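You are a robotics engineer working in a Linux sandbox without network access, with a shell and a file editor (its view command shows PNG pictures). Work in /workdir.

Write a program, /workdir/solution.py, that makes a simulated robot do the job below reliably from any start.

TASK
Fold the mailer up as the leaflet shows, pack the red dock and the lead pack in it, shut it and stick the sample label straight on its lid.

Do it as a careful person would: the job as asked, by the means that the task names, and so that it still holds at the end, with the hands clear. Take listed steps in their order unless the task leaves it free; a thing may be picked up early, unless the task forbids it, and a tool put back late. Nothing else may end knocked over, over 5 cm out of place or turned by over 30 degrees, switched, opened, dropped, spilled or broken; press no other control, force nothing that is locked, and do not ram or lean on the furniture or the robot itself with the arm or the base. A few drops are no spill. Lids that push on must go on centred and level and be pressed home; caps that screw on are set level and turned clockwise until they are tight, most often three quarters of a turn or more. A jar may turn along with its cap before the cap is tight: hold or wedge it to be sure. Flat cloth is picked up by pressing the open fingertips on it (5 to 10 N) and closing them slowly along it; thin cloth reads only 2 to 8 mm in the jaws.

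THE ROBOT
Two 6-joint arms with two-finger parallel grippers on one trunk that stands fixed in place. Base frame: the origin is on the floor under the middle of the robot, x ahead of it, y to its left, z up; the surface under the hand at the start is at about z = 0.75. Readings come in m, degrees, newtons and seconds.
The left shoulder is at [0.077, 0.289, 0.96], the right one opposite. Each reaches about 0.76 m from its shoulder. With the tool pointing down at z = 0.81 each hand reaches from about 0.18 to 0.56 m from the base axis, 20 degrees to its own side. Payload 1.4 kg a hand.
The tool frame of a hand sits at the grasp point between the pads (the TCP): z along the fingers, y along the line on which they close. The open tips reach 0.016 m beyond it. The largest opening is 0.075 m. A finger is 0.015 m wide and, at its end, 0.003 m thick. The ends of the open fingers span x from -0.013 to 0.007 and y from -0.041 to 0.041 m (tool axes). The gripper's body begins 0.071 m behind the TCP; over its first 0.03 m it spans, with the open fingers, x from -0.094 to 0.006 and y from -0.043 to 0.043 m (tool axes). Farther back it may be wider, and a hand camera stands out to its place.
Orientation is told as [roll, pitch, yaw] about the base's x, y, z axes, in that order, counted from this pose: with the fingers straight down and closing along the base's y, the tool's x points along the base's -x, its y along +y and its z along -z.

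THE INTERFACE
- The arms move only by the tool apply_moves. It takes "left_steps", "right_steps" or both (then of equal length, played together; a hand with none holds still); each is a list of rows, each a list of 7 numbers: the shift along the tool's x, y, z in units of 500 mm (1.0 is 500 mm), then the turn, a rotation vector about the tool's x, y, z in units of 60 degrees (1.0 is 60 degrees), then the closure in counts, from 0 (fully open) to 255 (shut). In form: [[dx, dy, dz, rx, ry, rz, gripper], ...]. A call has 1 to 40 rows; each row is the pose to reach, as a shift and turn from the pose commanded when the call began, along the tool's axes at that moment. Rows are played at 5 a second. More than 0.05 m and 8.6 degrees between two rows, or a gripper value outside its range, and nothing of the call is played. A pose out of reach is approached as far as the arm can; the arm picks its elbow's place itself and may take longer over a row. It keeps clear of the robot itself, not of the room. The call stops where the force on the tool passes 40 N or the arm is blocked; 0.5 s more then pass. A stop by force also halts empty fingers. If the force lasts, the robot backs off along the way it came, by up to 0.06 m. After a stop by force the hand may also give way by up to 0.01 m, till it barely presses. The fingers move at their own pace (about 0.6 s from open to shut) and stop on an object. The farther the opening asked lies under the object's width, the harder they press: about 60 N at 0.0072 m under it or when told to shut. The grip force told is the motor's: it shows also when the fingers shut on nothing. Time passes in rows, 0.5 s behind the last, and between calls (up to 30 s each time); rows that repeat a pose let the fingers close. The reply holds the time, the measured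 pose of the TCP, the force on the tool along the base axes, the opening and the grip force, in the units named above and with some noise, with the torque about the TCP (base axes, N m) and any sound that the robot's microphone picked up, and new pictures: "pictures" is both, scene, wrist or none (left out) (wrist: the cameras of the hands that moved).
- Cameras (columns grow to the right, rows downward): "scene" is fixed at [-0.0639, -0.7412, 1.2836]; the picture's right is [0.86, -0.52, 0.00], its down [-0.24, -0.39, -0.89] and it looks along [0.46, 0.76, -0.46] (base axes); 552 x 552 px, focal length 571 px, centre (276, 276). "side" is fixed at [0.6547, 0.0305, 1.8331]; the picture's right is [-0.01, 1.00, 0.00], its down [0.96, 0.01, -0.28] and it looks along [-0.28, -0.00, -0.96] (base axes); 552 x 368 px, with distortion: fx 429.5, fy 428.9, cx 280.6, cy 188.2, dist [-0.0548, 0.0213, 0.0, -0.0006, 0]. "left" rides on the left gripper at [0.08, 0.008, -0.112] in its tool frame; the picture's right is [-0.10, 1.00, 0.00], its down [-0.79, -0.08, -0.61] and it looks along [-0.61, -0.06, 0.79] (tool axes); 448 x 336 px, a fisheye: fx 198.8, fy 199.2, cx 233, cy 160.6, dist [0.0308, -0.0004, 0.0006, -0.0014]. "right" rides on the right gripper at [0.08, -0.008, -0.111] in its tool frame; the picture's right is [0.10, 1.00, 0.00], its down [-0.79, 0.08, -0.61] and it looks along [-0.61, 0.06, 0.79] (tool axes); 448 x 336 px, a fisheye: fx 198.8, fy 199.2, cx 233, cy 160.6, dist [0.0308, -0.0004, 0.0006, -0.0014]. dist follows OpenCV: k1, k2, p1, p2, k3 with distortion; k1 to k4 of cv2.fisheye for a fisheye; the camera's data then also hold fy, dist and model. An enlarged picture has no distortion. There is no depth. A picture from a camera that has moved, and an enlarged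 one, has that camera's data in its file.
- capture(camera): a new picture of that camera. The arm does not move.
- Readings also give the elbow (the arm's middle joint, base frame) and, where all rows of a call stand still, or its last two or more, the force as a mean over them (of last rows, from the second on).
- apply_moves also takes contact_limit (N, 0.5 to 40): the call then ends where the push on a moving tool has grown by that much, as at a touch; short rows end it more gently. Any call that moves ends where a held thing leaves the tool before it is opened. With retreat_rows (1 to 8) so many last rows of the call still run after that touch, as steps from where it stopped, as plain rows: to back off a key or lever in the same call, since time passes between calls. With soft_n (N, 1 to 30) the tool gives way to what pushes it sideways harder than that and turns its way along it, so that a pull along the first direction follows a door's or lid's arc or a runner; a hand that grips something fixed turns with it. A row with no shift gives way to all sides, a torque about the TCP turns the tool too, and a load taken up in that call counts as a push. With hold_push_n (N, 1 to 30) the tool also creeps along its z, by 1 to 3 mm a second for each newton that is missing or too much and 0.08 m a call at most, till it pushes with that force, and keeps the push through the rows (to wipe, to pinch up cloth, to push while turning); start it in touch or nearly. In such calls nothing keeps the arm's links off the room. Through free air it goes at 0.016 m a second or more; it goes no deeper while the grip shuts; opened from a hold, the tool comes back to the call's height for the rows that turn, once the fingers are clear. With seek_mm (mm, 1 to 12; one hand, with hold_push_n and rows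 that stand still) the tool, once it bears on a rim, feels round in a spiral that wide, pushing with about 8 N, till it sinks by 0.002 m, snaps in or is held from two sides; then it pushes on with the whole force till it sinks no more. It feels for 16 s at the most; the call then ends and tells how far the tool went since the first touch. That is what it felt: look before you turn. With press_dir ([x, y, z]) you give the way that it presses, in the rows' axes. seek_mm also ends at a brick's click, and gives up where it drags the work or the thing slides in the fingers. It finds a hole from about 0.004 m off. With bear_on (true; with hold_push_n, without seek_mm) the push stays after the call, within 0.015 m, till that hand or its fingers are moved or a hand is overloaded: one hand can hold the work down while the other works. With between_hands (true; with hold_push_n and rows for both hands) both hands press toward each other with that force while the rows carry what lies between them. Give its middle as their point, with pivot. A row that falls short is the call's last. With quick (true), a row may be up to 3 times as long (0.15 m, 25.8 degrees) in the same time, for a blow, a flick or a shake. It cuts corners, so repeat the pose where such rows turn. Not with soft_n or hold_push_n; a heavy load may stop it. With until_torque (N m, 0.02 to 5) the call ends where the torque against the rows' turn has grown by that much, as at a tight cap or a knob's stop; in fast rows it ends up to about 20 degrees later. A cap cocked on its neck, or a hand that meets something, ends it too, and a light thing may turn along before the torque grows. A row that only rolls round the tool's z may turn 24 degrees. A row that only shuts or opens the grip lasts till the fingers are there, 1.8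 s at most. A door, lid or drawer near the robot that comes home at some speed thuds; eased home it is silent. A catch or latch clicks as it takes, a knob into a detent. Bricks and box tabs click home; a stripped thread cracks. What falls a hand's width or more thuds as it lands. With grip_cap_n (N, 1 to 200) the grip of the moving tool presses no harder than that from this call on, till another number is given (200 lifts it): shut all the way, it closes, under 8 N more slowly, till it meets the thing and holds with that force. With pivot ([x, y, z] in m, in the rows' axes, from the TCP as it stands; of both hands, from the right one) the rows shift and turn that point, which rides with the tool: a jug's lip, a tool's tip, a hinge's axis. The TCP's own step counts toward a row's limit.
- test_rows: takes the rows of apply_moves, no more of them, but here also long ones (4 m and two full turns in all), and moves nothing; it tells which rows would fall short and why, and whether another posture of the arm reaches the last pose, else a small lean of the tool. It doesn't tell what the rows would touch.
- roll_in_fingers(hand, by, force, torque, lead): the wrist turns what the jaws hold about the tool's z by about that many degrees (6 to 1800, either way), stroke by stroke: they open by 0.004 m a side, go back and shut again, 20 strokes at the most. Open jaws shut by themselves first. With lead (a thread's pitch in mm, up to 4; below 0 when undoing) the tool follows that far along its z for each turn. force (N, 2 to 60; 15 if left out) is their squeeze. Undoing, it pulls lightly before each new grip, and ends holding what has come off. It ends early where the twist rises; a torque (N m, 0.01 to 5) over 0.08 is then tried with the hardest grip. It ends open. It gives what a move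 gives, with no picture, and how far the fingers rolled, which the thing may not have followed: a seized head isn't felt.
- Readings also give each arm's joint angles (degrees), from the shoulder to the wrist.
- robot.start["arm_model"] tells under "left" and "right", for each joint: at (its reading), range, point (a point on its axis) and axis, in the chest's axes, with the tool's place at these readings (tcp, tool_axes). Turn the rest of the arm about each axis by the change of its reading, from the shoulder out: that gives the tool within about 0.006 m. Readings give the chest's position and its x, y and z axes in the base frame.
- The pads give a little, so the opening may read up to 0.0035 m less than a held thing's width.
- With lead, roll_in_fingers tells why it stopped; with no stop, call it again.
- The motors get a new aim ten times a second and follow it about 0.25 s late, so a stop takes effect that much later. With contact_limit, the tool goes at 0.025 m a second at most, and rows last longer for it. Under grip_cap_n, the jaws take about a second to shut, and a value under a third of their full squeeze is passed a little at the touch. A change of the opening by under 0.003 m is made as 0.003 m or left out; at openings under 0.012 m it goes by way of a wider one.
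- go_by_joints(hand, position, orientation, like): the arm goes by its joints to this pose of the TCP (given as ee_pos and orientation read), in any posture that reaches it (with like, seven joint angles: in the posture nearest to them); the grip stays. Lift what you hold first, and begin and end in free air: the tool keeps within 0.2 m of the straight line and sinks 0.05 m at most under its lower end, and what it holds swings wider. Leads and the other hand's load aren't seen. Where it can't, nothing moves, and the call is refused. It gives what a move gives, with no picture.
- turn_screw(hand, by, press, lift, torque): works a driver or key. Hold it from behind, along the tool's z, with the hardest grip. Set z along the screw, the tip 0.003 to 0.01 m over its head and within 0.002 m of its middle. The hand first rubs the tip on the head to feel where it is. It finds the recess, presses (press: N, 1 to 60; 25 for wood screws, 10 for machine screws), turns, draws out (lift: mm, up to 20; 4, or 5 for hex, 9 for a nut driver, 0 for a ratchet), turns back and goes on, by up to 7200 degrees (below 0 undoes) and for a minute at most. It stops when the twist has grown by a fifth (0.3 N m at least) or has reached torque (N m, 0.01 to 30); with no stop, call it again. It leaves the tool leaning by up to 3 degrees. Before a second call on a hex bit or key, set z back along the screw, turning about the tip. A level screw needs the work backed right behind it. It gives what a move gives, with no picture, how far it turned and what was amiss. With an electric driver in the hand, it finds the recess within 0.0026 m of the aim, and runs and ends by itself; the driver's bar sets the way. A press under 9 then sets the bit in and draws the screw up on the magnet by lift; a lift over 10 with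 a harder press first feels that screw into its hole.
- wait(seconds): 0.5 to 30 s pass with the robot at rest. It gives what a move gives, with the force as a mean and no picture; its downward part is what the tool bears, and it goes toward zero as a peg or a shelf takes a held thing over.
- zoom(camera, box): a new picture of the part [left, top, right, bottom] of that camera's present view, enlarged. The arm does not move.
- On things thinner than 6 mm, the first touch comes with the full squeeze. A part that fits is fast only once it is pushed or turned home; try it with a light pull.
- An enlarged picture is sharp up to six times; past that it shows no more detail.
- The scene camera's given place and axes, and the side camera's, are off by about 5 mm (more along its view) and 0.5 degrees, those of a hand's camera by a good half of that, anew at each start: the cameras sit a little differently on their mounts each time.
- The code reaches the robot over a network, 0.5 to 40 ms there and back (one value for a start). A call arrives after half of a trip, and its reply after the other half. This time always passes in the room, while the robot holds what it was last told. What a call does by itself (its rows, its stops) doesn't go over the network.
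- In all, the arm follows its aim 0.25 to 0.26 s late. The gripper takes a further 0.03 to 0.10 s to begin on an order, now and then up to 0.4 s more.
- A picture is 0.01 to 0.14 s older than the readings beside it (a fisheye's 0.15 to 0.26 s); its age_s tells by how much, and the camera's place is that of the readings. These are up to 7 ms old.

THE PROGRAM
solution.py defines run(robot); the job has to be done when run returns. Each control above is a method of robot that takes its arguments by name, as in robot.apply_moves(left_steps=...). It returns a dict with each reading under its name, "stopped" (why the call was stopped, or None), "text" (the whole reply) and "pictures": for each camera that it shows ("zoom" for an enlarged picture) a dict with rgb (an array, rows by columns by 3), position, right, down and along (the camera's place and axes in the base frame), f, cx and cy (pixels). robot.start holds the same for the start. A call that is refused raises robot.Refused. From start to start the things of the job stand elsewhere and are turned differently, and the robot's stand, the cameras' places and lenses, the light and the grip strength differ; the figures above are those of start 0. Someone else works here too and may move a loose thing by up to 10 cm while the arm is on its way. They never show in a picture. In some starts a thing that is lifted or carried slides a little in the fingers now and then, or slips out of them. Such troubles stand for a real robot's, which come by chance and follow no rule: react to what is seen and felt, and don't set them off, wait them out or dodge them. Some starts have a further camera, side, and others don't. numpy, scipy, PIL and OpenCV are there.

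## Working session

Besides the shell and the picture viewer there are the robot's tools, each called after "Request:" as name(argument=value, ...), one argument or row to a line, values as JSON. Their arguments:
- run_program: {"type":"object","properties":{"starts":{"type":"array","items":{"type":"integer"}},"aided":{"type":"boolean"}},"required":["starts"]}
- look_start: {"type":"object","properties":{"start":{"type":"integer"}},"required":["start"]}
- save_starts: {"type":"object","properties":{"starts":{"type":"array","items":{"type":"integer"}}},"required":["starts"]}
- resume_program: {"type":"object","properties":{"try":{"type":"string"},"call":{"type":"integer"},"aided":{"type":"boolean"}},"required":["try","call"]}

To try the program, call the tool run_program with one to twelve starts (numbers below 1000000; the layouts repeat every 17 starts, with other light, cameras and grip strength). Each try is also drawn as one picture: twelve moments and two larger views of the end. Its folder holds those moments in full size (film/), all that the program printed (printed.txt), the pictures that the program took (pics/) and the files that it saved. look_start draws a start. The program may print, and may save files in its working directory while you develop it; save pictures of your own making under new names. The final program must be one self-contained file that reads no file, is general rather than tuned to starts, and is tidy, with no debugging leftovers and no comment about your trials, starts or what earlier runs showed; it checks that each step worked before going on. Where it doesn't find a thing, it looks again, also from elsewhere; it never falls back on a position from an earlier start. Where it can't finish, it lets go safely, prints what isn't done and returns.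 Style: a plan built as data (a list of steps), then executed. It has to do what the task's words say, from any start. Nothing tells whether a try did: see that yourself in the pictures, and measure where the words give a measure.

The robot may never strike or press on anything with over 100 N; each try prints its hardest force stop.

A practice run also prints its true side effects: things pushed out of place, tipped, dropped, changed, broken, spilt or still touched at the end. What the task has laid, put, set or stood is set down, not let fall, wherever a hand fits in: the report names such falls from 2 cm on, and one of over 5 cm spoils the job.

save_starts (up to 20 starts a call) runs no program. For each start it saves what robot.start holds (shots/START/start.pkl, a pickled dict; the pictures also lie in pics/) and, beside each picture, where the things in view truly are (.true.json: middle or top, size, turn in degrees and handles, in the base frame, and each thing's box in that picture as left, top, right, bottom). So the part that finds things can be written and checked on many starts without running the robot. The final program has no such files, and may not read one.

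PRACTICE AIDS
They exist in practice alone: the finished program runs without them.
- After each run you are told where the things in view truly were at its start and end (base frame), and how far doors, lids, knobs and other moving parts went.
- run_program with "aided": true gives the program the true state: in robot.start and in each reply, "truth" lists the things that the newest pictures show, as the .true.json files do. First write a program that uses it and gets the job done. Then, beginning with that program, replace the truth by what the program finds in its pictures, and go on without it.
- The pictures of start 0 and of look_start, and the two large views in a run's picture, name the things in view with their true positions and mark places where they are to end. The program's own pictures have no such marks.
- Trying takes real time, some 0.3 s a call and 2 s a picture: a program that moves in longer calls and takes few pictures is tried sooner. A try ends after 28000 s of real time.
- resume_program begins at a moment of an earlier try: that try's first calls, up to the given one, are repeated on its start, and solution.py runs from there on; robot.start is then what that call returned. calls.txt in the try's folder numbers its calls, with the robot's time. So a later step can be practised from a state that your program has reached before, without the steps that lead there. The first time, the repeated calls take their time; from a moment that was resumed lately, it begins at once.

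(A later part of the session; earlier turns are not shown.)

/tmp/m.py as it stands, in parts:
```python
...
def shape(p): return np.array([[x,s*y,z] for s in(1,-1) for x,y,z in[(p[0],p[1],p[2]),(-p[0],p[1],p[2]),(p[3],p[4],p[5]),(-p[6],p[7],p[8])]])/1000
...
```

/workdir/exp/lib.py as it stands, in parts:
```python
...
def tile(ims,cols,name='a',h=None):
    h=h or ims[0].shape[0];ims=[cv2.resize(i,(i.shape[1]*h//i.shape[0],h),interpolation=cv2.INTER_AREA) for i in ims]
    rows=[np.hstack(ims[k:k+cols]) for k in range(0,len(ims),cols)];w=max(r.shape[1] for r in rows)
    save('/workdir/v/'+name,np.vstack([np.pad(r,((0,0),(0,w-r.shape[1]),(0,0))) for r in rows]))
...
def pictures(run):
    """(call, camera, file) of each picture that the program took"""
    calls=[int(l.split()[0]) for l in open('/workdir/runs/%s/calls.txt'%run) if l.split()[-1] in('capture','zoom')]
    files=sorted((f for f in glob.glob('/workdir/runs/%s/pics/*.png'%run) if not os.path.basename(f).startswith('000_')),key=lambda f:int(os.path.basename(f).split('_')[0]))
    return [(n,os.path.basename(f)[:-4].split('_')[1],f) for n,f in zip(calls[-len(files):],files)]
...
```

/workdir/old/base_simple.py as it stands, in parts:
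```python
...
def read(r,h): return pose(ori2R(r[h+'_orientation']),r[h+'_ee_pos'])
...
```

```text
start 219: the program ran to its end; ended at 1275 s after 698 calls; force stops 1, the hardest at 40 N; side effects: none; picture: runs/128_start219/film.png
truly, at the start (base frame, m): mailer middle [0.344, 0.068, 0.751], turned -74.0 degrees; red dock middle [0.565, -0.26, 0.778], turned 112.0 degrees; mailer inside top [0.347, 0.069, 0.752], turned -74.0 degrees; lead pack middle [0.477, -0.291, 0.764], turned 106.0 degrees; sample label middle [0.384, 0.352, 0.825], turned -101.0 degrees; mailer left outer wall middle [0.312, 0.177, 0.751], turned to -0.0 degrees (shut 90.0, open 0.0); mailer right front ear middle [0.293, -0.051, 0.751], turned to -0.0 degrees (shut 90.0, open 0.0); mailer left front ear middle [0.238, 0.143, 0.751], turned to -0.0 degrees (shut 90.0, open 0.0); mailer right wall top middle [0.384, -0.073, 0.751], turned to -0.0 degrees (shut 90.0, open 0.0); mailer left wall top middle [0.303, 0.21, 0.751], turned to -0.0 degrees (shut 90.0, open 0.0); mailer right inner wall middle [0.393, -0.106, 0.751], turned to -0.0 degrees (shut 90.0, open 0.0); mailer right outer wall middle [0.375, -0.04, 0.751], turned to -0.0 degrees (shut 90.0, open 0.0); mailer front wall middle [0.264, 0.045, 0.751], turned to 0.0 degrees (shut 90.0, open 0.0); mailer left inner wall middle [0.294, 0.242, 0.751], turned to -0.0 degrees (shut 90.0, open 0.0); mailer left back ear middle [0.394, 0.187, 0.751], turned to 0.0 degrees (shut 90.0, open 0.0); mailer back wall middle [0.423, 0.091, 0.751], turned to -0.0 degrees (shut 90.0, open 0.0)
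truly, at the end (base frame, m): mailer middle [0.392, -0.018, 0.751], turned -93.0 degrees; red dock middle [0.398, 0.007, 0.776], turned 86.0 degrees; mailer inside top [0.396, -0.018, 0.752], turned -93.0 degrees; lead pack middle [0.397, -0.044, 0.762], turned 86.0 degrees; sample label middle [0.393, -0.041, 0.814], turned -93.0 degrees; label feeder middle [0.426, 0.344, 0.787], turned -100.0 degrees; mailer right wall top middle [0.389, -0.097, 0.815], turned to 90.5 degrees (shut 90.0, open 0.0); mailer right front ear middle [0.36, -0.095, 0.782], turned to 89.5 degrees (shut 90.0, open 0.0); mailer right outer wall middle [0.388, -0.099, 0.783], turned to 89.6 degrees (shut 90.0, open 0.0); mailer right inner wall middle [0.389, -0.094, 0.784], turned to 88.9 degrees (shut 90.0, open 0.0); mailer right lid wing middle [0.39, -0.089, 0.789], turned to 95.1 degrees (shut 90.0, open 0.0); mailer left wall top middle [0.396, 0.06, 0.815], turned to 94.9 degrees (shut 90.0, open 0.0); mailer left front ear middle [0.367, 0.062, 0.782], turned to 89.5 degrees (shut 90.0, open 0.0); mailer left outer wall middle [0.396, 0.063, 0.783], turned to 89.6 degrees (shut 90.0, open 0.0); mailer left inner wall middle [0.396, 0.058, 0.783], turned to 84.4 degrees (shut 90.0, open 0.0); mailer left lid wing middle [0.396, 0.051, 0.789], turned to 96.8 degrees (shut 90.0, open 0.0)
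truly, parts that move: mailer left outer wall turns from 90 (shut) to 0 (open) degrees: -0 at the start, -0.3 to 90.4 on the way, 89.6 at the end; mailer right front ear turns from 90 (shut) to 0 (open) degrees: -0 at the start, -12.8 to 149.9 on the way, 89.5 at the end; mailer left front ear turns from 90 (shut) to 0 (open) degrees: -0 at the start, -12.8 to 152 on the way, 89.5 at the end; mailer right wall top turns from 90 (shut) to 0 (open) degrees: -0 at the start, -0 to 90.8 on the way, 90.5 at the end; mailer left wall top turns from 90 (shut) to 0 (open) degrees: -0 at the start, -0 to 96.3 on the way, 94.9 at the end; mailer right inner wall turns from 90 (shut) to 0 (open) degrees: -0 at the start, -0 to 131.9 on the way, 88.9 at the end; mailer right outer wall turns from 90 (shut) to 0 (open) degrees: -0 at the start, -0 to 90.8 on the way, 89.6 at the end; mailer front wall turns from 90 (shut) to 0 (open) degrees: 0 at the start, 0 to 144.4 on the way, 89.4 at the end
While trying to raise the front wall: the right hand lost its way.
While trying to raise the front wall: the right hand lost its way.
While trying to raise the front wall: a move fell short: out of reach.

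start 220: the program ran to its end; ended at 369 s after 247 calls; force stops 0; side effects: none; picture: runs/128_start220/film.png
truly, at the start (base frame, m): mailer middle [0.261, 0.347, 0.751], turned -59.0 degrees; red dock middle [0.66, 0.186, 0.778], turned 50.0 degrees; mailer inside top [0.264, 0.349, 0.752], turned -59.0 degrees; lead pack middle [0.591, 0.249, 0.764], turned 44.0 degrees; sample label middle [0.047, 0.607, 0.825], turned -32.0 degrees; mailer back wall middle [0.332, 0.389, 0.751], turned to -0.0 degrees (shut 90.0, open 0.0); mailer left back ear middle [0.279, 0.475, 0.751], turned to 0.0 degrees (shut 90.0, open 0.0); mailer left outer wall middle [0.203, 0.444, 0.751], turned to -0.0 degrees (shut 90.0, open 0.0); mailer right back ear middle [0.383, 0.302, 0.751], turned to 0.0 degrees (shut 90.0, open 0.0); mailer lid middle [0.403, 0.431, 0.751], turned to -0.0 degrees (shut 90.0, open 0.0); mailer front wall middle [0.19, 0.304, 0.751], turned to 0.0 degrees (shut 90.0, open 0.0); mailer right outer wall middle [0.319, 0.25, 0.751], turned to -0.0 degrees (shut 90.0, open 0.0); mailer left wall top middle [0.186, 0.473, 0.751], turned to -0.0 degrees (shut 90.0, open 0.0); mailer left lid wing middle [0.354, 0.514, 0.751], turned to 0.0 degrees (shut 90.0, open 0.0); mailer left front ear middle [0.14, 0.391, 0.751], turned to -0.0 degrees (shut 90.0, open 0.0); mailer right lid wing middle [0.453, 0.349, 0.751], turned to 0.0 degrees (shut 90.0, open 0.0)
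truly, at the end (base frame, m): mailer middle [0.36, 0.286, 0.751], turned -45.0 degrees; red dock middle [0.661, 0.183, 0.778], turned 51.0 degrees; mailer inside top [0.363, 0.289, 0.752], turned -45.0 degrees; lead pack middle [0.591, 0.245, 0.764], turned 45.0 degrees; sample label middle [0.047, 0.607, 0.825], turned -32.0 degrees; mailer front wall middle [0.301, 0.228, 0.751], turned to 0.3 degrees (shut 90.0, open 0.0); mailer left front ear middle [0.231, 0.301, 0.751], turned to 0.0 degrees (shut 90.0, open 0.0); mailer left outer wall middle [0.281, 0.366, 0.751], turned to 0.0 degrees (shut 90.0, open 0.0); mailer left wall top middle [0.257, 0.391, 0.751], turned to 0.0 degrees (shut 90.0, open 0.0); mailer right front ear middle [0.373, 0.157, 0.751], turned to 0.8 degrees (shut 90.0, open 0.0); mailer back wall middle [0.419, 0.344, 0.751], turned to 0.0 degrees (shut 90.0, open 0.0); mailer left back ear middle [0.347, 0.415, 0.752], turned to 0.8 degrees (shut 90.0, open 0.0); mailer left inner wall middle [0.233, 0.415, 0.751], turned to -0.0 degrees (shut 90.0, open 0.0); mailer right outer wall middle [0.44, 0.206, 0.751], turned to 0.3 degrees (shut 90.0, open 0.0); mailer right wall top middle [0.464, 0.181, 0.751], turned to 0.1 degrees (shut 90.0, open 0.0); mailer right back ear middle [0.489, 0.271, 0.751], turned to 0.2 degrees (shut 90.0, open 0.0)
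truly, parts that move: mailer back wall turns from 90 (shut) to 0 (open) degrees: -0 at the start, -0 to 0.8 on the way, 0 at the end; mailer left back ear turns from 90 (shut) to 0 (open) degrees: 0 at the start, 0 to 0.8 on the way, 0.8 at the end; mailer left outer wall turns from 90 (shut) to 0 (open) degrees: -0 at the start, -0 to -0 on the way, 0 at the end; mailer right back ear turns from 90 (shut) to 0 (open) degrees: 0 at the start, 0 to 0.2 on the way, 0.2 at the end; mailer lid turns from 90 (shut) to 0 (open) degrees: -0 at the start, -1.7 to 0.4 on the way, -0.3 at the end; mailer front wall turns from 90 (shut) to 0 (open) degrees: 0 at the start, 0 to 0.3 on the way, 0.3 at the end; mailer right outer wall turns from 90 (shut) to 0 (open) degrees: -0 at the start, -0 to 0.6 on the way, 0.3 at the end; mailer left wall top turns from 90 (shut) to 0 (open) degrees: -0 at the start, -0 to -0 on the way, 0 at the end
While trying to raise the front wall: there is no room for both hands.
While trying to raise the front wall: there is no room for both hands.
While trying to raise the front wall: there is no room for both hands.
While trying to raise the front wall: there is no room for both hands.
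While trying to raise the front wall: there is no room for both hands.
While trying to raise the front wall: there is no room for both hands.
While trying to raise the front wall: there is no room for both hands.
While trying to raise the front wall: there is no room for both hands.
While trying to raise the front wall: there is no room for both hands.
While trying to raise the front wall: there is no room for both hands.
While trying to raise the front wall: there is no room for both hands.
While trying to raise the front wall: there is no room for both hands.
Stopped: no try to raise the front wall worked. Not done: raise the front wall, set the front wall upright, lift a wing, raise the back wall, fold in the left back ear, fold in the right back ear, fold in the left front ear, fold in the right front ear, kink the right flap, straighten the front wall, straighten the back wall, roll in the right wall, kink the left flap, straighten the front wall, straighten the back wall, roll in the left wall, bend the tuck, bend the left wing, crease the left wing, bend the right wing, crease the right wing, place the mailer for packing, pack the pack, pack the dock, crease the left wing anew, crease the right wing anew, place the mailer for the label, stand the lid up, shut the lid, stick the label on, press the label down.

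start 221: the program ran to its end; ended at 1260 s after 679 calls; force stops 0; side effects: none; picture: runs/128_start221/film.png
truly, at the start (base frame, m): mailer middle [0.377, 0.041, 0.751], turned -106.0 degrees; red dock middle [0.244, -0.265, 0.778], turned -106.0 degrees; mailer inside top [0.381, 0.04, 0.752], turned -106.0 degrees; lead pack middle [0.332, -0.296, 0.764], turned -112.0 degrees; sample label middle [0.466, 0.32, 0.825], turned -70.0 degrees; mailer right inner wall middle [0.327, -0.133, 0.751], turned to -0.0 degrees (shut 90.0, open 0.0); mailer right wall top middle [0.336, -0.1, 0.751], turned to -0.0 degrees (shut 90.0, open 0.0); mailer right outer wall middle [0.346, -0.067, 0.751], turned to -0.0 degrees (shut 90.0, open 0.0); mailer right front ear middle [0.271, -0.033, 0.751], turned to -0.0 degrees (shut 90.0, open 0.0); mailer right back ear middle [0.427, -0.078, 0.751], turned to 0.0 degrees (shut 90.0, open 0.0); mailer left front ear middle [0.326, 0.161, 0.751], turned to -0.0 degrees (shut 90.0, open 0.0); mailer front wall middle [0.297, 0.064, 0.751], turned to 0.0 degrees (shut 90.0, open 0.0); sample tray middle [0.286, -0.28, 0.756], turned -109.0 degrees; mailer left outer wall middle [0.407, 0.15, 0.751], turned to -0.0 degrees (shut 90.0, open 0.0); mailer left wall top middle [0.417, 0.183, 0.751], turned to -0.0 degrees (shut 90.0, open 0.0); mailer left inner wall middle [0.426, 0.215, 0.751], turned to -0.0 degrees (shut 90.0, open 0.0)
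truly, at the end (base frame, m): mailer middle [0.409, -0.01, 0.751], turned -89.0 degrees; red dock middle [0.416, 0.015, 0.776], turned -89.0 degrees; mailer inside top [0.413, -0.01, 0.752], turned -89.0 degrees; lead pack middle [0.412, -0.038, 0.762], turned -90.0 degrees; sample label middle [0.407, -0.031, 0.814], turned -90.0 degrees; sample tray middle [0.286, -0.28, 0.756], turned -109.0 degrees; mailer left wall top middle [0.408, 0.069, 0.815], turned to 95.1 degrees (shut 90.0, open 0.0); label feeder middle [0.506, 0.335, 0.787], turned -70.0 degrees; mailer left front ear middle [0.379, 0.068, 0.782], turned to 89.5 degrees (shut 90.0, open 0.0); mailer right wall top middle [0.41, -0.089, 0.815], turned to 90.3 degrees (shut 90.0, open 0.0); mailer left outer wall middle [0.408, 0.071, 0.783], turned to 89.6 degrees (shut 90.0, open 0.0); mailer left inner wall middle [0.408, 0.066, 0.783], turned to 84.2 degrees (shut 90.0, open 0.0); mailer left lid wing middle [0.409, 0.06, 0.789], turned to 97.2 degrees (shut 90.0, open 0.0); mailer right front ear middle [0.381, -0.089, 0.782], turned to 89.5 degrees (shut 90.0, open 0.0); mailer left back ear middle [0.436, 0.069, 0.781], turned to 89.5 degrees (shut 90.0, open 0.0); mailer right outer wall middle [0.41, -0.091, 0.783], turned to 89.6 degrees (shut 90.0, open 0.0)
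truly, parts that move: mailer right inner wall turns from 90 (shut) to 0 (open) degrees: -0 at the start, -0 to 131.5 on the way, 89.1 at the end; mailer right wall top turns from 90 (shut) to 0 (open) degrees: -0 at the start, -0 to 90.9 on the way, 90.3 at the end; mailer right outer wall turns from 90 (shut) to 0 (open) degrees: -0 at the start, -0 to 90.4 on the way, 89.6 at the end; mailer right front ear turns from 90 (shut) to 0 (open) degrees: -0 at the start, -27.7 to 153.6 on the way, 89.5 at the end; mailer right back ear turns from 90 (shut) to 0 (open) degrees: 0 at the start, -41.7 to 146.2 on the way, 89.5 at the end; mailer left front ear turns from 90 (shut) to 0 (open) degrees: -0 at the start, -27.7 to 151.8 on the way, 89.5 at the end; mailer front wall turns from 90 (shut) to 0 (open) degrees: 0 at the start, 0 to 150.3 on the way, 89.4 at the end; mailer left outer wall turns from 90 (shut) to 0 (open) degrees: -0 at the start, -0.3 to 90.4 on the way, 89.6 at the end

start 222: the program ran to its end; ended at 1210 s after 857 calls; force stops 0; side effects: red dock was dropped, not set down; red dock was let fall 9 cm into its place; picture: runs/128_start222/film.png
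truly, at the start (base frame, m): mailer middle [0.475, 0.033, 0.751], turned -146.0 degrees; red dock middle [0.435, -0.323, 0.778], turned 87.0 degrees; mailer inside top [0.477, 0.03, 0.752], turned -146.0 degrees; lead pack middle [0.342, -0.313, 0.764], turned 81.0 degrees; sample label middle [0.56, 0.38, 0.825], turned -138.0 degrees; mailer right front ear middle [0.346, 0.045, 0.751], turned to -0.0 degrees (shut 90.0, open 0.0); mailer right inner wall middle [0.324, -0.067, 0.751], turned to -0.0 degrees (shut 90.0, open 0.0); mailer right wall top middle [0.352, -0.049, 0.751], turned to -0.0 degrees (shut 90.0, open 0.0); mailer front wall middle [0.429, 0.102, 0.751], turned to 0.0 degrees (shut 90.0, open 0.0); mailer right outer wall middle [0.381, -0.029, 0.751], turned to -0.0 degrees (shut 90.0, open 0.0); mailer right back ear middle [0.436, -0.09, 0.751], turned to 0.0 degrees (shut 90.0, open 0.0); mailer right lid wing middle [0.487, -0.158, 0.751], turned to 0.0 degrees (shut 90.0, open 0.0); sample tray middle [0.39, -0.318, 0.756], turned 84.0 degrees; mailer left front ear middle [0.513, 0.157, 0.751], turned to -0.0 degrees (shut 90.0, open 0.0); mailer back wall middle [0.521, -0.036, 0.751], turned to -0.0 degrees (shut 90.0, open 0.0); mailer left outer wall middle [0.568, 0.096, 0.751], turned to -0.0 degrees (shut 90.0, open 0.0)
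truly, at the end (base frame, m): mailer middle [0.4, -0.029, 0.751], turned -77.0 degrees; red dock middle [0.488, -0.117, 0.771], turned 127.0 degrees; mailer inside top [0.404, -0.028, 0.752], turned -77.0 degrees; lead pack middle [0.411, -0.06, 0.762], turned 101.0 degrees; sample label middle [0.56, 0.38, 0.825], turned -138.0 degrees; sample tray middle [0.39, -0.318, 0.756], turned 84.0 degrees; mailer right wall top middle [0.417, -0.106, 0.815], turned to 90.7 degrees (shut 90.0, open 0.0); mailer right front ear middle [0.389, -0.112, 0.781], turned to 89.4 degrees (shut 90.0, open 0.0); mailer right outer wall middle [0.418, -0.108, 0.783], turned to 89.6 degrees (shut 90.0, open 0.0); mailer right inner wall middle [0.416, -0.103, 0.784], turned to 88.7 degrees (shut 90.0, open 0.0); mailer right back ear middle [0.445, -0.1, 0.782], turned to 89.4 degrees (shut 90.0, open 0.0); mailer right lid wing middle [0.496, -0.079, 0.861], turned to 96.6 degrees (shut 90.0, open 0.0); mailer left wall top middle [0.383, 0.048, 0.815], turned to 89.7 degrees (shut 90.0, open 0.0); mailer front wall middle [0.35, -0.04, 0.783], turned to 89.8 degrees (shut 90.0, open 0.0); mailer left lid wing middle [0.466, 0.057, 0.861], turned to 97.6 degrees (shut 90.0, open 0.0); mailer left outer wall middle [0.382, 0.05, 0.783], turned to 89.6 degrees (shut 90.0, open 0.0)
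truly, parts that move: mailer right front ear turns from 90 (shut) to 0 (open) degrees: -0 at the start, -13.4 to 148.6 on the way, 89.4 at the end; mailer right inner wall turns from 90 (shut) to 0 (open) degrees: -0 at the start, -0 to 132 on the way, 88.7 at the end; mailer right wall top turns from 90 (shut) to 0 (open) degrees: -0 at the start, -0 to 91 on the way, 90.7 at the end; mailer front wall turns from 90 (shut) to 0 (open) degrees: 0 at the start, 0 to 144.7 on the way, 89.8 at the end; mailer right outer wall turns from 90 (shut) to 0 (open) degrees: -0 at the start, -0 to 90.8 on the way, 89.6 at the end; mailer right back ear turns from 90 (shut) to 0 (open) degrees: 0 at the start, -28.6 to 150.8 on the way, 89.4 at the end; mailer right lid wing turns from 90 (shut) to 0 (open) degrees: 0 at the start, 0 to 166.7 on the way, 96.6 at the end; mailer left front ear turns from 90 (shut) to 0 (open) degrees: -0 at the start, -13.4 to 146.8 on the way, 89.5 at the end
While trying to raise the front wall: the left hand lost its way.
While trying to raise the front wall: the left hand lost its way.
While trying to pack the dock: the dock is not in the hand.
While trying to pack the dock: the dock is not in the hand.
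While trying to pack the dock: the dock is not in the hand.
While trying to pack the dock: the dock is not to be seen.
While trying to pack the dock: the dock is not to be seen.
While trying to pack the dock: the dock is not to be seen.
While trying to pack the dock: the dock is not to be seen.
While trying to pack the dock: the dock is not to be seen.
While trying to pack the dock: the dock is not to be seen.
Stopped: no try to pack the dock worked. Not done: pack the dock, crease the left wing anew, crease the right wing anew, place the mailer for the label, stand the lid up, shut the lid, stick the label on, press the label down.

start 223: the program ran to its end; ended at 1184 s after 640 calls; force stops 0; side effects: none; picture: runs/128_start223/film.png
truly, at the start (base frame, m): mailer middle [0.443, -0.196, 0.751], turned -73.0 degrees; red dock middle [0.367, -0.479, 0.778], turned 34.0 degrees; mailer inside top [0.447, -0.195, 0.752], turned -73.0 degrees; lead pack middle [0.319, -0.399, 0.764], turned 28.0 degrees; sample label middle [0.545, 0.19, 0.825], turned -109.0 degrees; sample tray middle [0.344, -0.44, 0.756], turned 31.0 degrees; mailer left inner wall middle [0.391, -0.023, 0.751], turned to -0.0 degrees (shut 90.0, open 0.0); mailer left front ear middle [0.336, -0.124, 0.751], turned to -0.0 degrees (shut 90.0, open 0.0); mailer left wall top middle [0.401, -0.055, 0.751], turned to -0.0 degrees (shut 90.0, open 0.0); mailer right front ear middle [0.395, -0.316, 0.751], turned to -0.0 degrees (shut 90.0, open 0.0); mailer left outer wall middle [0.411, -0.088, 0.751], turned to -0.0 degrees (shut 90.0, open 0.0); mailer front wall middle [0.364, -0.22, 0.751], turned to 0.0 degrees (shut 90.0, open 0.0); mailer right outer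 wall middle [0.476, -0.305, 0.751], turned to -0.0 degrees (shut 90.0, open 0.0); mailer right wall top middle [0.486, -0.337, 0.751], turned to -0.0 degrees (shut 90.0, open 0.0); mailer left back ear middle [0.492, -0.076, 0.751], turned to 0.0 degrees (shut 90.0, open 0.0); mailer right inner wall middle [0.496, -0.369, 0.751], turned to -0.0 degrees (shut 90.0, open 0.0)
truly, at the end (base frame, m): mailer middle [0.377, -0.098, 0.751], turned -84.0 degrees; red dock middle [0.374, -0.072, 0.776], turned 98.0 degrees; mailer inside top [0.381, -0.098, 0.752], turned -84.0 degrees; sample label middle [0.384, -0.115, 0.814], turned -83.0 degrees; mailer right wall top middle [0.386, -0.177, 0.815], turned to 95.1 degrees (shut 90.0, open 0.0); mailer right front ear middle [0.357, -0.18, 0.782], turned to 89.5 degrees (shut 90.0, open 0.0); mailer right outer wall middle [0.386, -0.179, 0.783], turned to 89.6 degrees (shut 90.0, open 0.0); mailer right lid wing middle [0.385, -0.168, 0.789], turned to 95.2 degrees (shut 90.0, open 0.0); mailer right inner wall middle [0.385, -0.174, 0.783], turned to 84.2 degrees (shut 90.0, open 0.0); mailer lid middle [0.377, -0.098, 0.813], turned to 91.5 degrees (shut 90.0, open 0.0); mailer front wall middle [0.326, -0.104, 0.783], turned to 89.4 degrees (shut 90.0, open 0.0); mailer tuck flap middle [0.328, -0.104, 0.782], turned to 88.1 degrees (shut 90.0, open 0.0); sample tray middle [0.344, -0.44, 0.756], turned 31.0 degrees; mailer back wall middle [0.427, -0.093, 0.783], turned to 90.9 degrees (shut 90.0, open 0.0); mailer left wall top middle [0.368, -0.02, 0.815], turned to 90.8 degrees (shut 90.0, open 0.0); mailer left lid wing middle [0.37, -0.029, 0.789], turned to 97.6 degrees (shut 90.0, open 0.0)
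truly, parts that move: mailer left inner wall turns from 90 (shut) to 0 (open) degrees: -0 at the start, -0 to 137.6 on the way, 88.5 at the end; mailer left front ear turns from 90 (shut) to 0 (open) degrees: -0 at the start, -12.1 to 152.5 on the way, 89.5 at the end; mailer left wall top turns from 90 (shut) to 0 (open) degrees: -0 at the start, -0 to 91.1 on the way, 90.8 at the end; mailer right front ear turns from 90 (shut) to 0 (open) degrees: -0 at the start, -12.1 to 150.5 on the way, 89.5 at the end; mailer left outer wall turns from 90 (shut) to 0 (open) degrees: -0 at the start, -0 to 90.4 on the way, 89.6 at the end; mailer front wall turns from 90 (shut) to 0 (open) degrees: 0 at the start, 0 to 144 on the way, 89.4 at the end; mailer right outer wall turns from 90 (shut) to 0 (open) degrees: -0 at the start, -0 to 90.8 on the way, 89.6 at the end; mailer right wall top turns from 90 (shut) to 0 (open) degrees: -0 at the start, -1.5 to 96.3 on the way, 95.1 at the end

start 224: the program ran to its end; ended at 1224 s after 641 calls; force stops 0; side effects: none; picture: runs/128_start224/film.png
truly, at the start (base frame, m): mailer middle [0.385, 0.051, 0.751], turned -93.0 degrees; red dock middle [0.487, -0.235, 0.778], turned 164.0 degrees; mailer inside top [0.389, 0.05, 0.752], turned -93.0 degrees; lead pack middle [0.457, -0.323, 0.764], turned 158.0 degrees; sample label middle [0.351, 0.412, 0.825], turned -112.0 degrees; mailer left front ear middle [0.31, 0.156, 0.751], turned to -0.0 degrees (shut 90.0, open 0.0); mailer front wall middle [0.303, 0.055, 0.751], turned to 0.0 degrees (shut 90.0, open 0.0); mailer left outer wall middle [0.391, 0.163, 0.751], turned to -0.0 degrees (shut 90.0, open 0.0); mailer left wall top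 middle [0.393, 0.198, 0.751], turned to -0.0 degrees (shut 90.0, open 0.0); mailer left inner wall middle [0.395, 0.231, 0.751], turned to -0.0 degrees (shut 90.0, open 0.0); mailer right front ear middle [0.298, -0.046, 0.751], turned to -0.0 degrees (shut 90.0, open 0.0); mailer left back ear middle [0.472, 0.147, 0.751], turned to 0.0 degrees (shut 90.0, open 0.0); mailer right wall top middle [0.377, -0.097, 0.751], turned to -0.0 degrees (shut 90.0, open 0.0); mailer right inner wall middle [0.375, -0.13, 0.751], turned to -0.0 degrees (shut 90.0, open 0.0); mailer right outer wall middle [0.379, -0.062, 0.751], turned to -0.0 degrees (shut 90.0, open 0.0); mailer back wall middle [0.468, 0.046, 0.751], turned to -0.0 degrees (shut 90.0, open 0.0)
truly, at the end (base frame, m): mailer middle [0.414, -0.009, 0.751], turned -109.0 degrees; red dock middle [0.426, 0.013, 0.776], turned 73.0 degrees; mailer inside top [0.418, -0.01, 0.752], turned -109.0 degrees; lead pack middle [0.408, -0.036, 0.762], turned 70.0 degrees; sample label middle [0.409, -0.026, 0.814], turned -109.0 degrees; label feeder middle [0.391, 0.396, 0.787], turned -112.0 degrees; mailer right wall top middle [0.388, -0.084, 0.815], turned to 89.3 degrees (shut 90.0, open 0.0); sample tray middle [0.473, -0.277, 0.756], turned 161.0 degrees; mailer right outer wall middle [0.387, -0.086, 0.783], turned to 89.6 degrees (shut 90.0, open 0.0); mailer right front ear middle [0.361, -0.074, 0.782], turned to 89.5 degrees (shut 90.0, open 0.0); mailer right inner wall middle [0.389, -0.081, 0.784], turned to 90.1 degrees (shut 90.0, open 0.0); mailer right lid wing middle [0.392, -0.075, 0.789], turned to 96.4 degrees (shut 90.0, open 0.0); mailer left wall top middle [0.44, 0.065, 0.815], turned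 to 95.0 degrees (shut 90.0, open 0.0); mailer left front ear middle [0.412, 0.075, 0.782], turned to 89.5 degrees (shut 90.0, open 0.0); mailer left outer wall middle [0.44, 0.067, 0.783], turned to 89.6 degrees (shut 90.0, open 0.0); mailer left inner wall middle [0.439, 0.063, 0.783], turned to 84.3 degrees (shut 90.0, open 0.0)
truly, parts that move: mailer left front ear turns from 90 (shut) to 0 (open) degrees: -0 at the start, -21.4 to 149.6 on the way, 89.5 at the end; mailer front wall turns from 90 (shut) to 0 (open) degrees: 0 at the start, 0 to 147 on the way, 89.4 at the end; mailer left outer wall turns from 90 (shut) to 0 (open) degrees: -0 at the start, -0 to 90.4 on the way, 89.6 at the end; mailer left wall top turns from 90 (shut) to 0 (open) degrees: -0 at the start, -0 to 96.2 on the way, 95 at the end; mailer left inner wall turns from 90 (shut) to 0 (open) degrees: -0 at the start, -0 to 138.9 on the way, 84.3 at the end; mailer right front ear turns from 90 (shut) to 0 (open) degrees: -0 at the start, -21.4 to 150.6 on the way, 89.5 at the end; mailer left back ear turns from 90 (shut) to 0 (open) degrees: 0 at the start, -27.7 to 153.5 on the way, 89.5 at the end; mailer right wall top turns from 90 (shut) to 0 (open) degrees: -0 at the start, -0.1 to 89.7 on the way, 89.3 at the end

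start 229: the program ran to its end; ended at 1290 s after 705 calls; force stops 0; side effects: none; picture: runs/128_start229/film.png
truly, at the start (base frame, m): mailer middle [0.282, -0.112, 0.751], turned -110.0 degrees; red dock middle [0.355, -0.444, 0.778], turned 68.0 degrees; mailer inside top [0.285, -0.113, 0.752], turned -110.0 degrees; lead pack middle [0.271, -0.404, 0.764], turned 62.0 degrees; sample label middle [0.439, 0.223, 0.825], turned -112.0 degrees; sample tray middle [0.315, -0.424, 0.756], turned 65.0 degrees; mailer left front ear middle [0.239, 0.01, 0.751], turned to -0.0 degrees (shut 90.0, open 0.0); mailer left outer wall middle [0.32, -0.005, 0.751], turned to -0.0 degrees (shut 90.0, open 0.0); mailer left wall top middle [0.331, 0.027, 0.751], turned to -0.0 degrees (shut 90.0, open 0.0); mailer left inner wall middle [0.342, 0.059, 0.751], turned to -0.0 degrees (shut 90.0, open 0.0); mailer front wall middle [0.204, -0.084, 0.751], turned to 0.0 degrees (shut 90.0, open 0.0); mailer right inner wall middle [0.221, -0.282, 0.751], turned to -0.0 degrees (shut 90.0, open 0.0); mailer right lid wing middle [0.405, -0.258, 0.751], turned to 0.0 degrees (shut 90.0, open 0.0); mailer left back ear middle [0.392, -0.044, 0.751], turned to 0.0 degrees (shut 90.0, open 0.0); mailer right back ear middle [0.324, -0.234, 0.751], turned to 0.0 degrees (shut 90.0, open 0.0); mailer right wall top middle [0.232, -0.25, 0.751], turned to -0.0 degrees (shut 90.0, open 0.0)
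truly, at the end (base frame, m): mailer middle [0.406, -0.003, 0.751], turned -88.0 degrees; red dock middle [0.409, 0.023, 0.776], turned 92.0 degrees; mailer inside top [0.41, -0.003, 0.752], turned -88.0 degrees; lead pack middle [0.413, -0.029, 0.762], turned 93.0 degrees; sample label middle [0.409, -0.024, 0.814], turned -88.0 degrees; sample tray middle [0.315, -0.424, 0.756], turned 65.0 degrees; mailer right wall top middle [0.41, -0.082, 0.815], turned to 91.1 degrees (shut 90.0, open 0.0); label feeder middle [0.479, 0.207, 0.787], turned -112.0 degrees; mailer right front ear middle [0.381, -0.083, 0.782], turned to 89.5 degrees (shut 90.0, open 0.0); mailer left wall top middle [0.403, 0.075, 0.815], turned to 94.8 degrees (shut 90.0, open 0.0); mailer right outer wall middle [0.41, -0.084, 0.783], turned to 89.6 degrees (shut 90.0, open 0.0); mailer right inner wall middle [0.41, -0.079, 0.784], turned to 88.3 degrees (shut 90.0, open 0.0); mailer right lid wing middle [0.41, -0.073, 0.789], turned to 95.8 degrees (shut 90.0, open 0.0); mailer left front ear middle [0.374, 0.074, 0.782], turned to 89.5 degrees (shut 90.0, open 0.0); mailer left outer wall middle [0.403, 0.078, 0.783], turned to 89.6 degrees (shut 90.0, open 0.0); mailer left inner wall middle [0.403, 0.072, 0.783], turned to 84.5 degrees (shut 90.0, open 0.0)
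truly, parts that move: mailer left front ear turns from 90 (shut) to 0 (open) degrees: -0 at the start, -5 to 150.2 on the way, 89.5 at the end; mailer left outer wall turns from 90 (shut) to 0 (open) degrees: -0 at the start, -0 to 90.4 on the way, 89.6 at the end; mailer left wall top turns from 90 (shut) to 0 (open) degrees: -0 at the start, -0.1 to 96.2 on the way, 94.8 at the end; mailer left inner wall turns from 90 (shut) to 0 (open) degrees: -0 at the start, -0 to 139.6 on the way, 84.5 at the end; mailer front wall turns from 90 (shut) to 0 (open) degrees: 0 at the start, 0 to 140.3 on the way, 89.4 at the end; mailer right inner wall turns from 90 (shut) to 0 (open) degrees: -0 at the start, -0 to 124.3 on the way, 88.3 at the end; mailer right lid wing turns from 90 (shut) to 0 (open) degrees: 0 at the start, 0 to 164.9 on the way, 95.8 at the end; mailer left back ear turns from 90 (shut) to 0 (open) degrees: 0 at the start, -24.7 to 154.8 on the way, 89.5 at the end
While trying to pack the pack: the pack is not in the hand.

start 230: the program ran to its end; ended at 1170 s after 623 calls; force stops 0; side effects: none; picture: runs/128_start230/film.png
truly, at the start (base frame, m): mailer middle [0.413, 0.03, 0.751], turned -87.0 degrees; red dock middle [0.404, -0.253, 0.779], turned 143.0 degrees; mailer inside top [0.417, 0.031, 0.752], turned -87.0 degrees; lead pack middle [0.344, -0.325, 0.765], turned 137.0 degrees; sample label middle [0.396, 0.39, 0.825], turned -60.0 degrees; mailer left front ear middle [0.327, 0.127, 0.751], turned to 0.0 degrees (shut 90.0, open 0.0); sample tray middle [0.375, -0.288, 0.757], turned 140.0 degrees; mailer right inner wall middle [0.423, -0.15, 0.751], turned to -0.1 degrees (shut 90.0, open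 0.0); mailer left outer wall middle [0.407, 0.143, 0.751], turned to 0.0 degrees (shut 90.0, open 0.0); mailer left wall top middle [0.406, 0.177, 0.751], turned to -0.0 degrees (shut 90.0, open 0.0); mailer right wall top middle [0.421, -0.117, 0.751], turned to -0.1 degrees (shut 90.0, open 0.0); mailer front wall middle [0.331, 0.026, 0.751], turned to 0.0 degrees (shut 90.0, open 0.0); mailer left inner wall middle [0.404, 0.211, 0.751], turned to -0.0 degrees (shut 90.0, open 0.0); mailer right front ear middle [0.337, -0.075, 0.751], turned to 0.0 degrees (shut 90.0, open 0.0); mailer right outer wall middle [0.419, -0.083, 0.751], turned to 0.1 degrees (shut 90.0, open 0.0); mailer left back ear middle [0.489, 0.135, 0.751], turned to -0.0 degrees (shut 90.0, open 0.0)
truly, at the end (base frame, m): mailer middle [0.365, -0.032, 0.751], turned -93.0 degrees; red dock middle [0.373, -0.006, 0.776], turned 86.0 degrees; mailer inside top [0.369, -0.032, 0.752], turned -93.0 degrees; lead pack middle [0.368, -0.057, 0.762], turned 86.0 degrees; sample label middle [0.362, -0.053, 0.814], turned -93.0 degrees; sample tray middle [0.374, -0.288, 0.756], turned 140.0 degrees; mailer right wall top middle [0.36, -0.11, 0.815], turned to 90.2 degrees (shut 90.0, open 0.0); mailer right front ear middle [0.331, -0.108, 0.782], turned to 89.5 degrees (shut 90.0, open 0.0); mailer right outer wall middle [0.36, -0.112, 0.783], turned to 89.6 degrees (shut 90.0, open 0.0); mailer right inner wall middle [0.36, -0.107, 0.784], turned to 89.1 degrees (shut 90.0, open 0.0); mailer right lid wing middle [0.361, -0.102, 0.789], turned to 95.8 degrees (shut 90.0, open 0.0); label feeder middle [0.434, 0.411, 0.787], turned -60.0 degrees; mailer left wall top middle [0.369, 0.047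, 0.815], turned to 95.1 degrees (shut 90.0, open 0.0); mailer lid middle [0.365, -0.032, 0.813], turned to 91.5 degrees (shut 90.0, open 0.0); mailer left front ear middle [0.341, 0.049, 0.782], turned to 89.5 degrees (shut 90.0, open 0.0); mailer left outer wall middle [0.37, 0.049, 0.783], turned to 89.6 degrees (shut 90.0, open 0.0)
truly, parts that move: mailer left front ear turns from 90 (shut) to 0 (open) degrees: 0 at the start, -11 to 150.8 on the way, 89.5 at the end; mailer right inner wall turns from 90 (shut) to 0 (open) degrees: -0.1 at the start, -0.1 to 129.5 on the way, 89.1 at the end; mailer left outer wall turns from 90 (shut) to 0 (open) degrees: 0 at the start, 0 to 90.4 on the way, 89.6 at the end; mailer left wall top turns from 90 (shut) to 0 (open) degrees: -0 at the start, -0 to 96.3 on the way, 95.1 at the end; mailer right wall top turns from 90 (shut) to 0 (open) degrees: -0.1 at the start, -0.2 to 90.6 on the way, 90.2 at the end; mailer front wall turns from 90 (shut) to 0 (open) degrees: 0 at the start, 0 to 143.5 on the way, 89.4 at the end; mailer left inner wall turns from 90 (shut) to 0 (open) degrees: -0 at the start, -0 to 138.7 on the way, 84.2 at the end; mailer right front ear turns from 90 (shut) to 0 (open) degrees: 0 at the start, -11 to 151.6 on the way, 89.5 at the end

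start 231: the program ran to its end; ended at 1220 s after 669 calls; force stops 0; side effects: none; picture: runs/128_start231/film.png
truly, at the start (base frame, m): mailer middle [0.288, 0.114, 0.751], turned -62.0 degrees; red dock middle [0.484, -0.221, 0.778], turned 28.0 degrees; mailer inside top [0.291, 0.116, 0.752], turned -62.0 degrees; lead pack middle [0.445, -0.137, 0.764], turned 22.0 degrees; sample label middle [0.218, 0.475, 0.825], turned -91.0 degrees; mailer left back ear middle [0.312, 0.241, 0.751], turned to 0.0 degrees (shut 90.0, open 0.0); mailer left outer wall middle [0.235, 0.214, 0.751], turned to -0.0 degrees (shut 90.0, open 0.0); mailer left lid wing middle [0.389, 0.277, 0.751], turned to 0.0 degrees (shut 90.0, open 0.0); mailer left wall top middle [0.219, 0.244, 0.751], turned to -0.0 degrees (shut 90.0, open 0.0); mailer back wall middle [0.361, 0.153, 0.751], turned to -0.0 degrees (shut 90.0, open 0.0); mailer left inner wall middle [0.203, 0.273, 0.751], turned to -0.0 degrees (shut 90.0, open 0.0); mailer lid middle [0.434, 0.191, 0.751], turned to -0.0 degrees (shut 90.0, open 0.0); mailer left front ear middle [0.169, 0.165, 0.751], turned to -0.0 degrees (shut 90.0, open 0.0); mailer tuck flap middle [0.503, 0.228, 0.751], turned to -0.0 degrees (shut 90.0, open 0.0); mailer front wall middle [0.215, 0.075, 0.751], turned to 0.0 degrees (shut 90.0, open 0.0); label feeder middle [0.261, 0.474, 0.787], turned -91.0 degrees
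truly, at the end (base frame, m): mailer middle [0.396, 0.009, 0.751], turned -119.0 degrees; red dock middle [0.411, 0.031, 0.776], turned 65.0 degrees; mailer inside top [0.4, 0.007, 0.752], turned -119.0 degrees; lead pack middle [0.386, -0.014, 0.762], turned 62.0 degrees; sample label middle [0.386, -0.006, 0.814], turned -119.0 degrees; label feeder middle [0.261, 0.474, 0.787], turned -91.0 degrees; mailer right wall top middle [0.358, -0.06, 0.815], turned to 88.7 degrees (shut 90.0, open 0.0); sample tray middle [0.462, -0.182, 0.756], turned 26.0 degrees; mailer right back ear middle [0.382, -0.074, 0.781], turned to 89.5 degrees (shut 90.0, open 0.0); mailer right outer wall middle [0.357, -0.062, 0.783], turned to 89.6 degrees (shut 90.0, open 0.0); mailer left front ear middle [0.409, 0.091, 0.782], turned to 89.5 degrees (shut 90.0, open 0.0); mailer right inner wall middle [0.359, -0.058, 0.784], turned to 90.7 degrees (shut 90.0, open 0.0); mailer left wall top middle [0.435, 0.077, 0.815], turned to 94.8 degrees (shut 90.0, open 0.0); mailer right lid wing middle [0.363, -0.052, 0.789], turned to 97.5 degrees (shut 90.0, open 0.0); mailer right front ear middle [0.333, -0.046, 0.782], turned to 89.5 degrees (shut 90.0, open 0.0); mailer left outer wall middle [0.436, 0.079, 0.783], turned to 89.6 degrees (shut 90.0, open 0.0)
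truly, parts that move: mailer left back ear turns from 90 (shut) to 0 (open) degrees: 0 at the start, -27.7 to 150.4 on the way, 89.5 at the end; mailer left outer wall turns from 90 (shut) to 0 (open) degrees: -0 at the start, -0 to 90.4 on the way, 89.6 at the end; mailer left lid wing turns from 90 (shut) to 0 (open) degrees: 0 at the start, 0 to 165.1 on the way, 89.9 at the end; mailer left wall top turns from 90 (shut) to 0 (open) degrees: -0 at the start, -2.5 to 96.2 on the way, 94.8 at the end; mailer back wall turns from 90 (shut) to 0 (open) degrees: -0 at the start, -0 to 150.5 on the way, 90.9 at the end; mailer left inner wall turns from 90 (shut) to 0 (open) degrees: -0 at the start, -0 to 139 on the way, 84.5 at the end; mailer lid turns from 90 (shut) to 0 (open) degrees: -0 at the start, -95.7 to 91.5 on the way, 91.5 at the end; mailer left front ear turns from 90 (shut) to 0 (open) degrees: -0 at the start, -18.2 to 149.5 on the way, 89.5 at the end
While trying to raise the front wall: the left hand lost its way.
While trying to kink the right flap: the right hand lost its way.
While trying to kink the right flap: the right hand lost its way.
```

```bash
cd /workdir; cat > /tmp/l222.py <<'E'
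exec(open('/workdir/exp/lib.py').read())
P=pictures('128_start222')
print(' '.join('%d%s'%(n,c[0]) for n,c,f in P if 540<n<690))
E
python3 /tmp/l222.py; sed -n '560,680p' runs/128_start222/calls.txt | grep -v 'capture\|zoom' | cut -c1-140 | tr '\n' '|'; cat exp/lib.py | head -40
```

```text
541s 542s 544l 545r 546s 547s 549r 550z 552r 553z 555r 556z 558r 559z 561r 562z 564r 565z 567r 568z 570l 571z 573l 574z 576l 577z 579l 580z 582l 583z 585l 586r 587z 589r 590z 592l 593r 594s 595s 597l 598r 599s 600s 602r 603z 605r 606z 608r 609z 611r 612z 614r 615z 617r 618z 620r 621z 623l 624z 626l 627z 629l 630z 632l 633z 635l 636z 638l 639r 640z 642r 643z 645l 646r 647s 648s 650l 651r 652s 653s 655r 656z 658r 659z 661r 662z 664r 665z 667r 668z 670r 671z 673r 674z 676l 677z 679l 680z 682l 683z 685l 686z 688l 689z
560 942.2 s apply_moves|563 945.2 s apply_moves|566 947.8 s apply_moves|569 950.5 s apply_moves|572 953.1 s apply_moves|575 956.1 s apply_moves|578 958.8 s apply_moves|581 961.4 s apply_moves|584 964.8 s apply_moves|588 967.5 s apply_moves|591 971.1 s apply_moves|596 973.9 s apply_moves|601 979.7 s apply_moves|604 981.9 s apply_moves|607 984.4 s apply_moves|610 987.4 s apply_moves|613 990.0 s apply_moves|616 992.9 s apply_moves|619 995.5 s apply_moves|622 998.3 s apply_moves|625 1000.9 s apply_moves|628 1004.0 s apply_moves|631 1006.6 s apply_moves|634 1009.3 s apply_moves|637 1012.7 s apply_moves|641 1015.4 s apply_moves|644 1019.0 s apply_moves|649 1021.8 s apply_moves|654 1026.9 s apply_moves|657 1029.1 s apply_moves|660 1031.7 s apply_moves|663 1034.6 s apply_moves|666 1037.2 s apply_moves|669 1040.2 s apply_moves|672 1042.8 s apply_moves|675 1045.5 s apply_moves|678 1048.2 s apply_moves|import glob,pickle,json,os,time,sys
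for _f in sorted(glob.glob('/workdir/src/[a-x]_*.py')): exec(compile(open(_f).read(),_f,'exec'))
exec(open('/workdir/exp/dev.py').read())
def shot(i):
    s=pickle.load(open(f'/workdir/shots/{i}/start.pkl','rb'));T={}
    for f in glob.glob(f'/workdir/shots/{i}/pics/*.true.json'):
        for t in json.load(open(f))['things']: T[t['name']]=t
    return s,T
def load_dump(f):
    d=pickle.load(open(f,'rb'));views=[]
    for v in d['views']:
        V=View.__new__(View);V.__dict__=dict(v);V.smooth=cv2.GaussianBlur(V.rgb.astype(np.float32),(0,0),0.6);views.append(V)
    room=Room();room.__dict__.update(d['room']);return d,views,room
def overlay(V,M,folds,col=(0,255,0),k=2,im=None):
    im=cv2.resize(V.rgb,None,fx=k,fy=k,interpolation=cv2.INTER_CUBIC) if im is None else im
    for n,T in panel_poses(M,folds).items():
        o=PANELS[n][3];P=resample(np.r_[o,o[:1]],[6]*len(o));uv=(V.project(apply(T,P))+.5)*k-.5
        cv2.polylines(im,[np.int32(np.clip(uv,-3000,3000)*8)],True,col,1,cv2.LINE_AA,3)
    return im
def tile(ims,cols,name='a',h=None):
    h=h or ims[0].shape[0];ims=[cv2.resize(i,(i.shape[1]*h//i.shape[0],h),interpolation=cv2.INTER_AREA) for i in ims]
    rows=[np.hstack(ims[k:k+cols]) for k in range(0,len(ims),cols)];w=max(r.shape[1] for r in rows)
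    save('/workdir/v/'+name,np.vstack([np.pad(r,((0,0),(0,w-r.shape[1]),(0,0))) for r in rows]))
def pic(f):
    d=json.load(open(f[:-4]+'.json'));d['rgb']=cv2.imread(f)[...,::-1];return View(d)
def cal_clues(run,side=False):
    A=pickle.load(open('/workdir/runs/%s/auto.pkl'%run,'rb'));last=min(n for n in A if pickle.loads(A[n])[4]['M'] is not None)
    class R: start=shot(3)[0];Refused=Exception
    end,_=restore(R,'%s@%d'%(run,last));out=[]
    for f in sorted(glob.glob('/workdir/runs/%s/pics/*.png'%run)):
        n,cam=os.path.basename(f)[:-4].split('_');n=int(n)
        if 0<n<last and cam!='zoom' and (side or cam!='side'):
            rig,_=restore(R,'%s@%d'%(run,max(k for k in A if k<=n)));V=pic(f)
            for h,a in rig.arms.items(): a.offset,a.mount=end.arms[h].offset,end.arms[h].mount
            if cam in SIDE: a=rig.arms[cam];V.T=a.pose@a.mount@inv(a.told)@V.told
            else: V.T=end.fixed[cam].T
            out.append(clues_of(rig,V))
    return end,out

def pictures(run):
```

```bash
cd /workdir && cat > /tmp/l222.py <<'E'
exec(open('/workdir/exp/lib.py').read())
P=pictures('128_start222')
print(' '.join('%d%s'%(n,c[0]) for n,c,f in P if 455<n<545))
ims=[]
for n,c,f in P:
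    if 476<=n<=540:
        im=np.ascontiguousarray(cv2.imread(f)[...,::-1]);im=cv2.resize(im,(im.shape[1]*230//im.shape[0],230),interpolation=cv2.INTER_AREA);cv2.putText(im,'%d%s'%(n,c[0]),(3,14),0,0.5,(255,255,0));ims.append(im)
tile(ims,7)
E
rm -f v/a.png; python3 /tmp/l222.py; sed -n '455,545p' runs/128_start222/calls.txt | grep -v 'capture\|zoom' | cut -c1-170 | sed 's/apply_moves//' | tr '\n' '|'
```

```text
457r 463l 464r 465z 467r 468z 470r 471z 479l 480r 481z 483r 484z 486l 487r 488s 489s 491l 492r 493s 494s 496r 497z 504l 505r 506z 508r 509z 511l 512r 513s 514s 516l 517r 518s 519s 521r 522z 532l 533r 534z 536r 537z 539l 540r 541s 542s 544l
455 825.2 s |456 826.3 s |458 827.2 s |459 829.9 s |460 832.6 s |461 834.1 s |462 836.5 s |466 839.2 s |469 843.0 s |472 845.4 s |473 846.1 s |474 848.6 s |475 851.5 s |476 852.2 s |477 854.0 s |478 856.3 s |482 859.1 s |485 862.6 s |490 865.4 s |495 871.2 s |498 873.9 s |499 876.4 s |500 878.9 s |501 879.6 s |502 881.4 s |503 884.2 s |507 886.9 s |510 890.5 s |515 893.2 s |520 899.2 s |523 901.8 s |524 902.5 s |525 905.1 s |526 907.2 s |527 909.9 s |528 911.6 s |529 913.3 s |530 915.0 s |531 917.6 s |535 920.5 s |538 924.1 s |543 926.9 s |
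```

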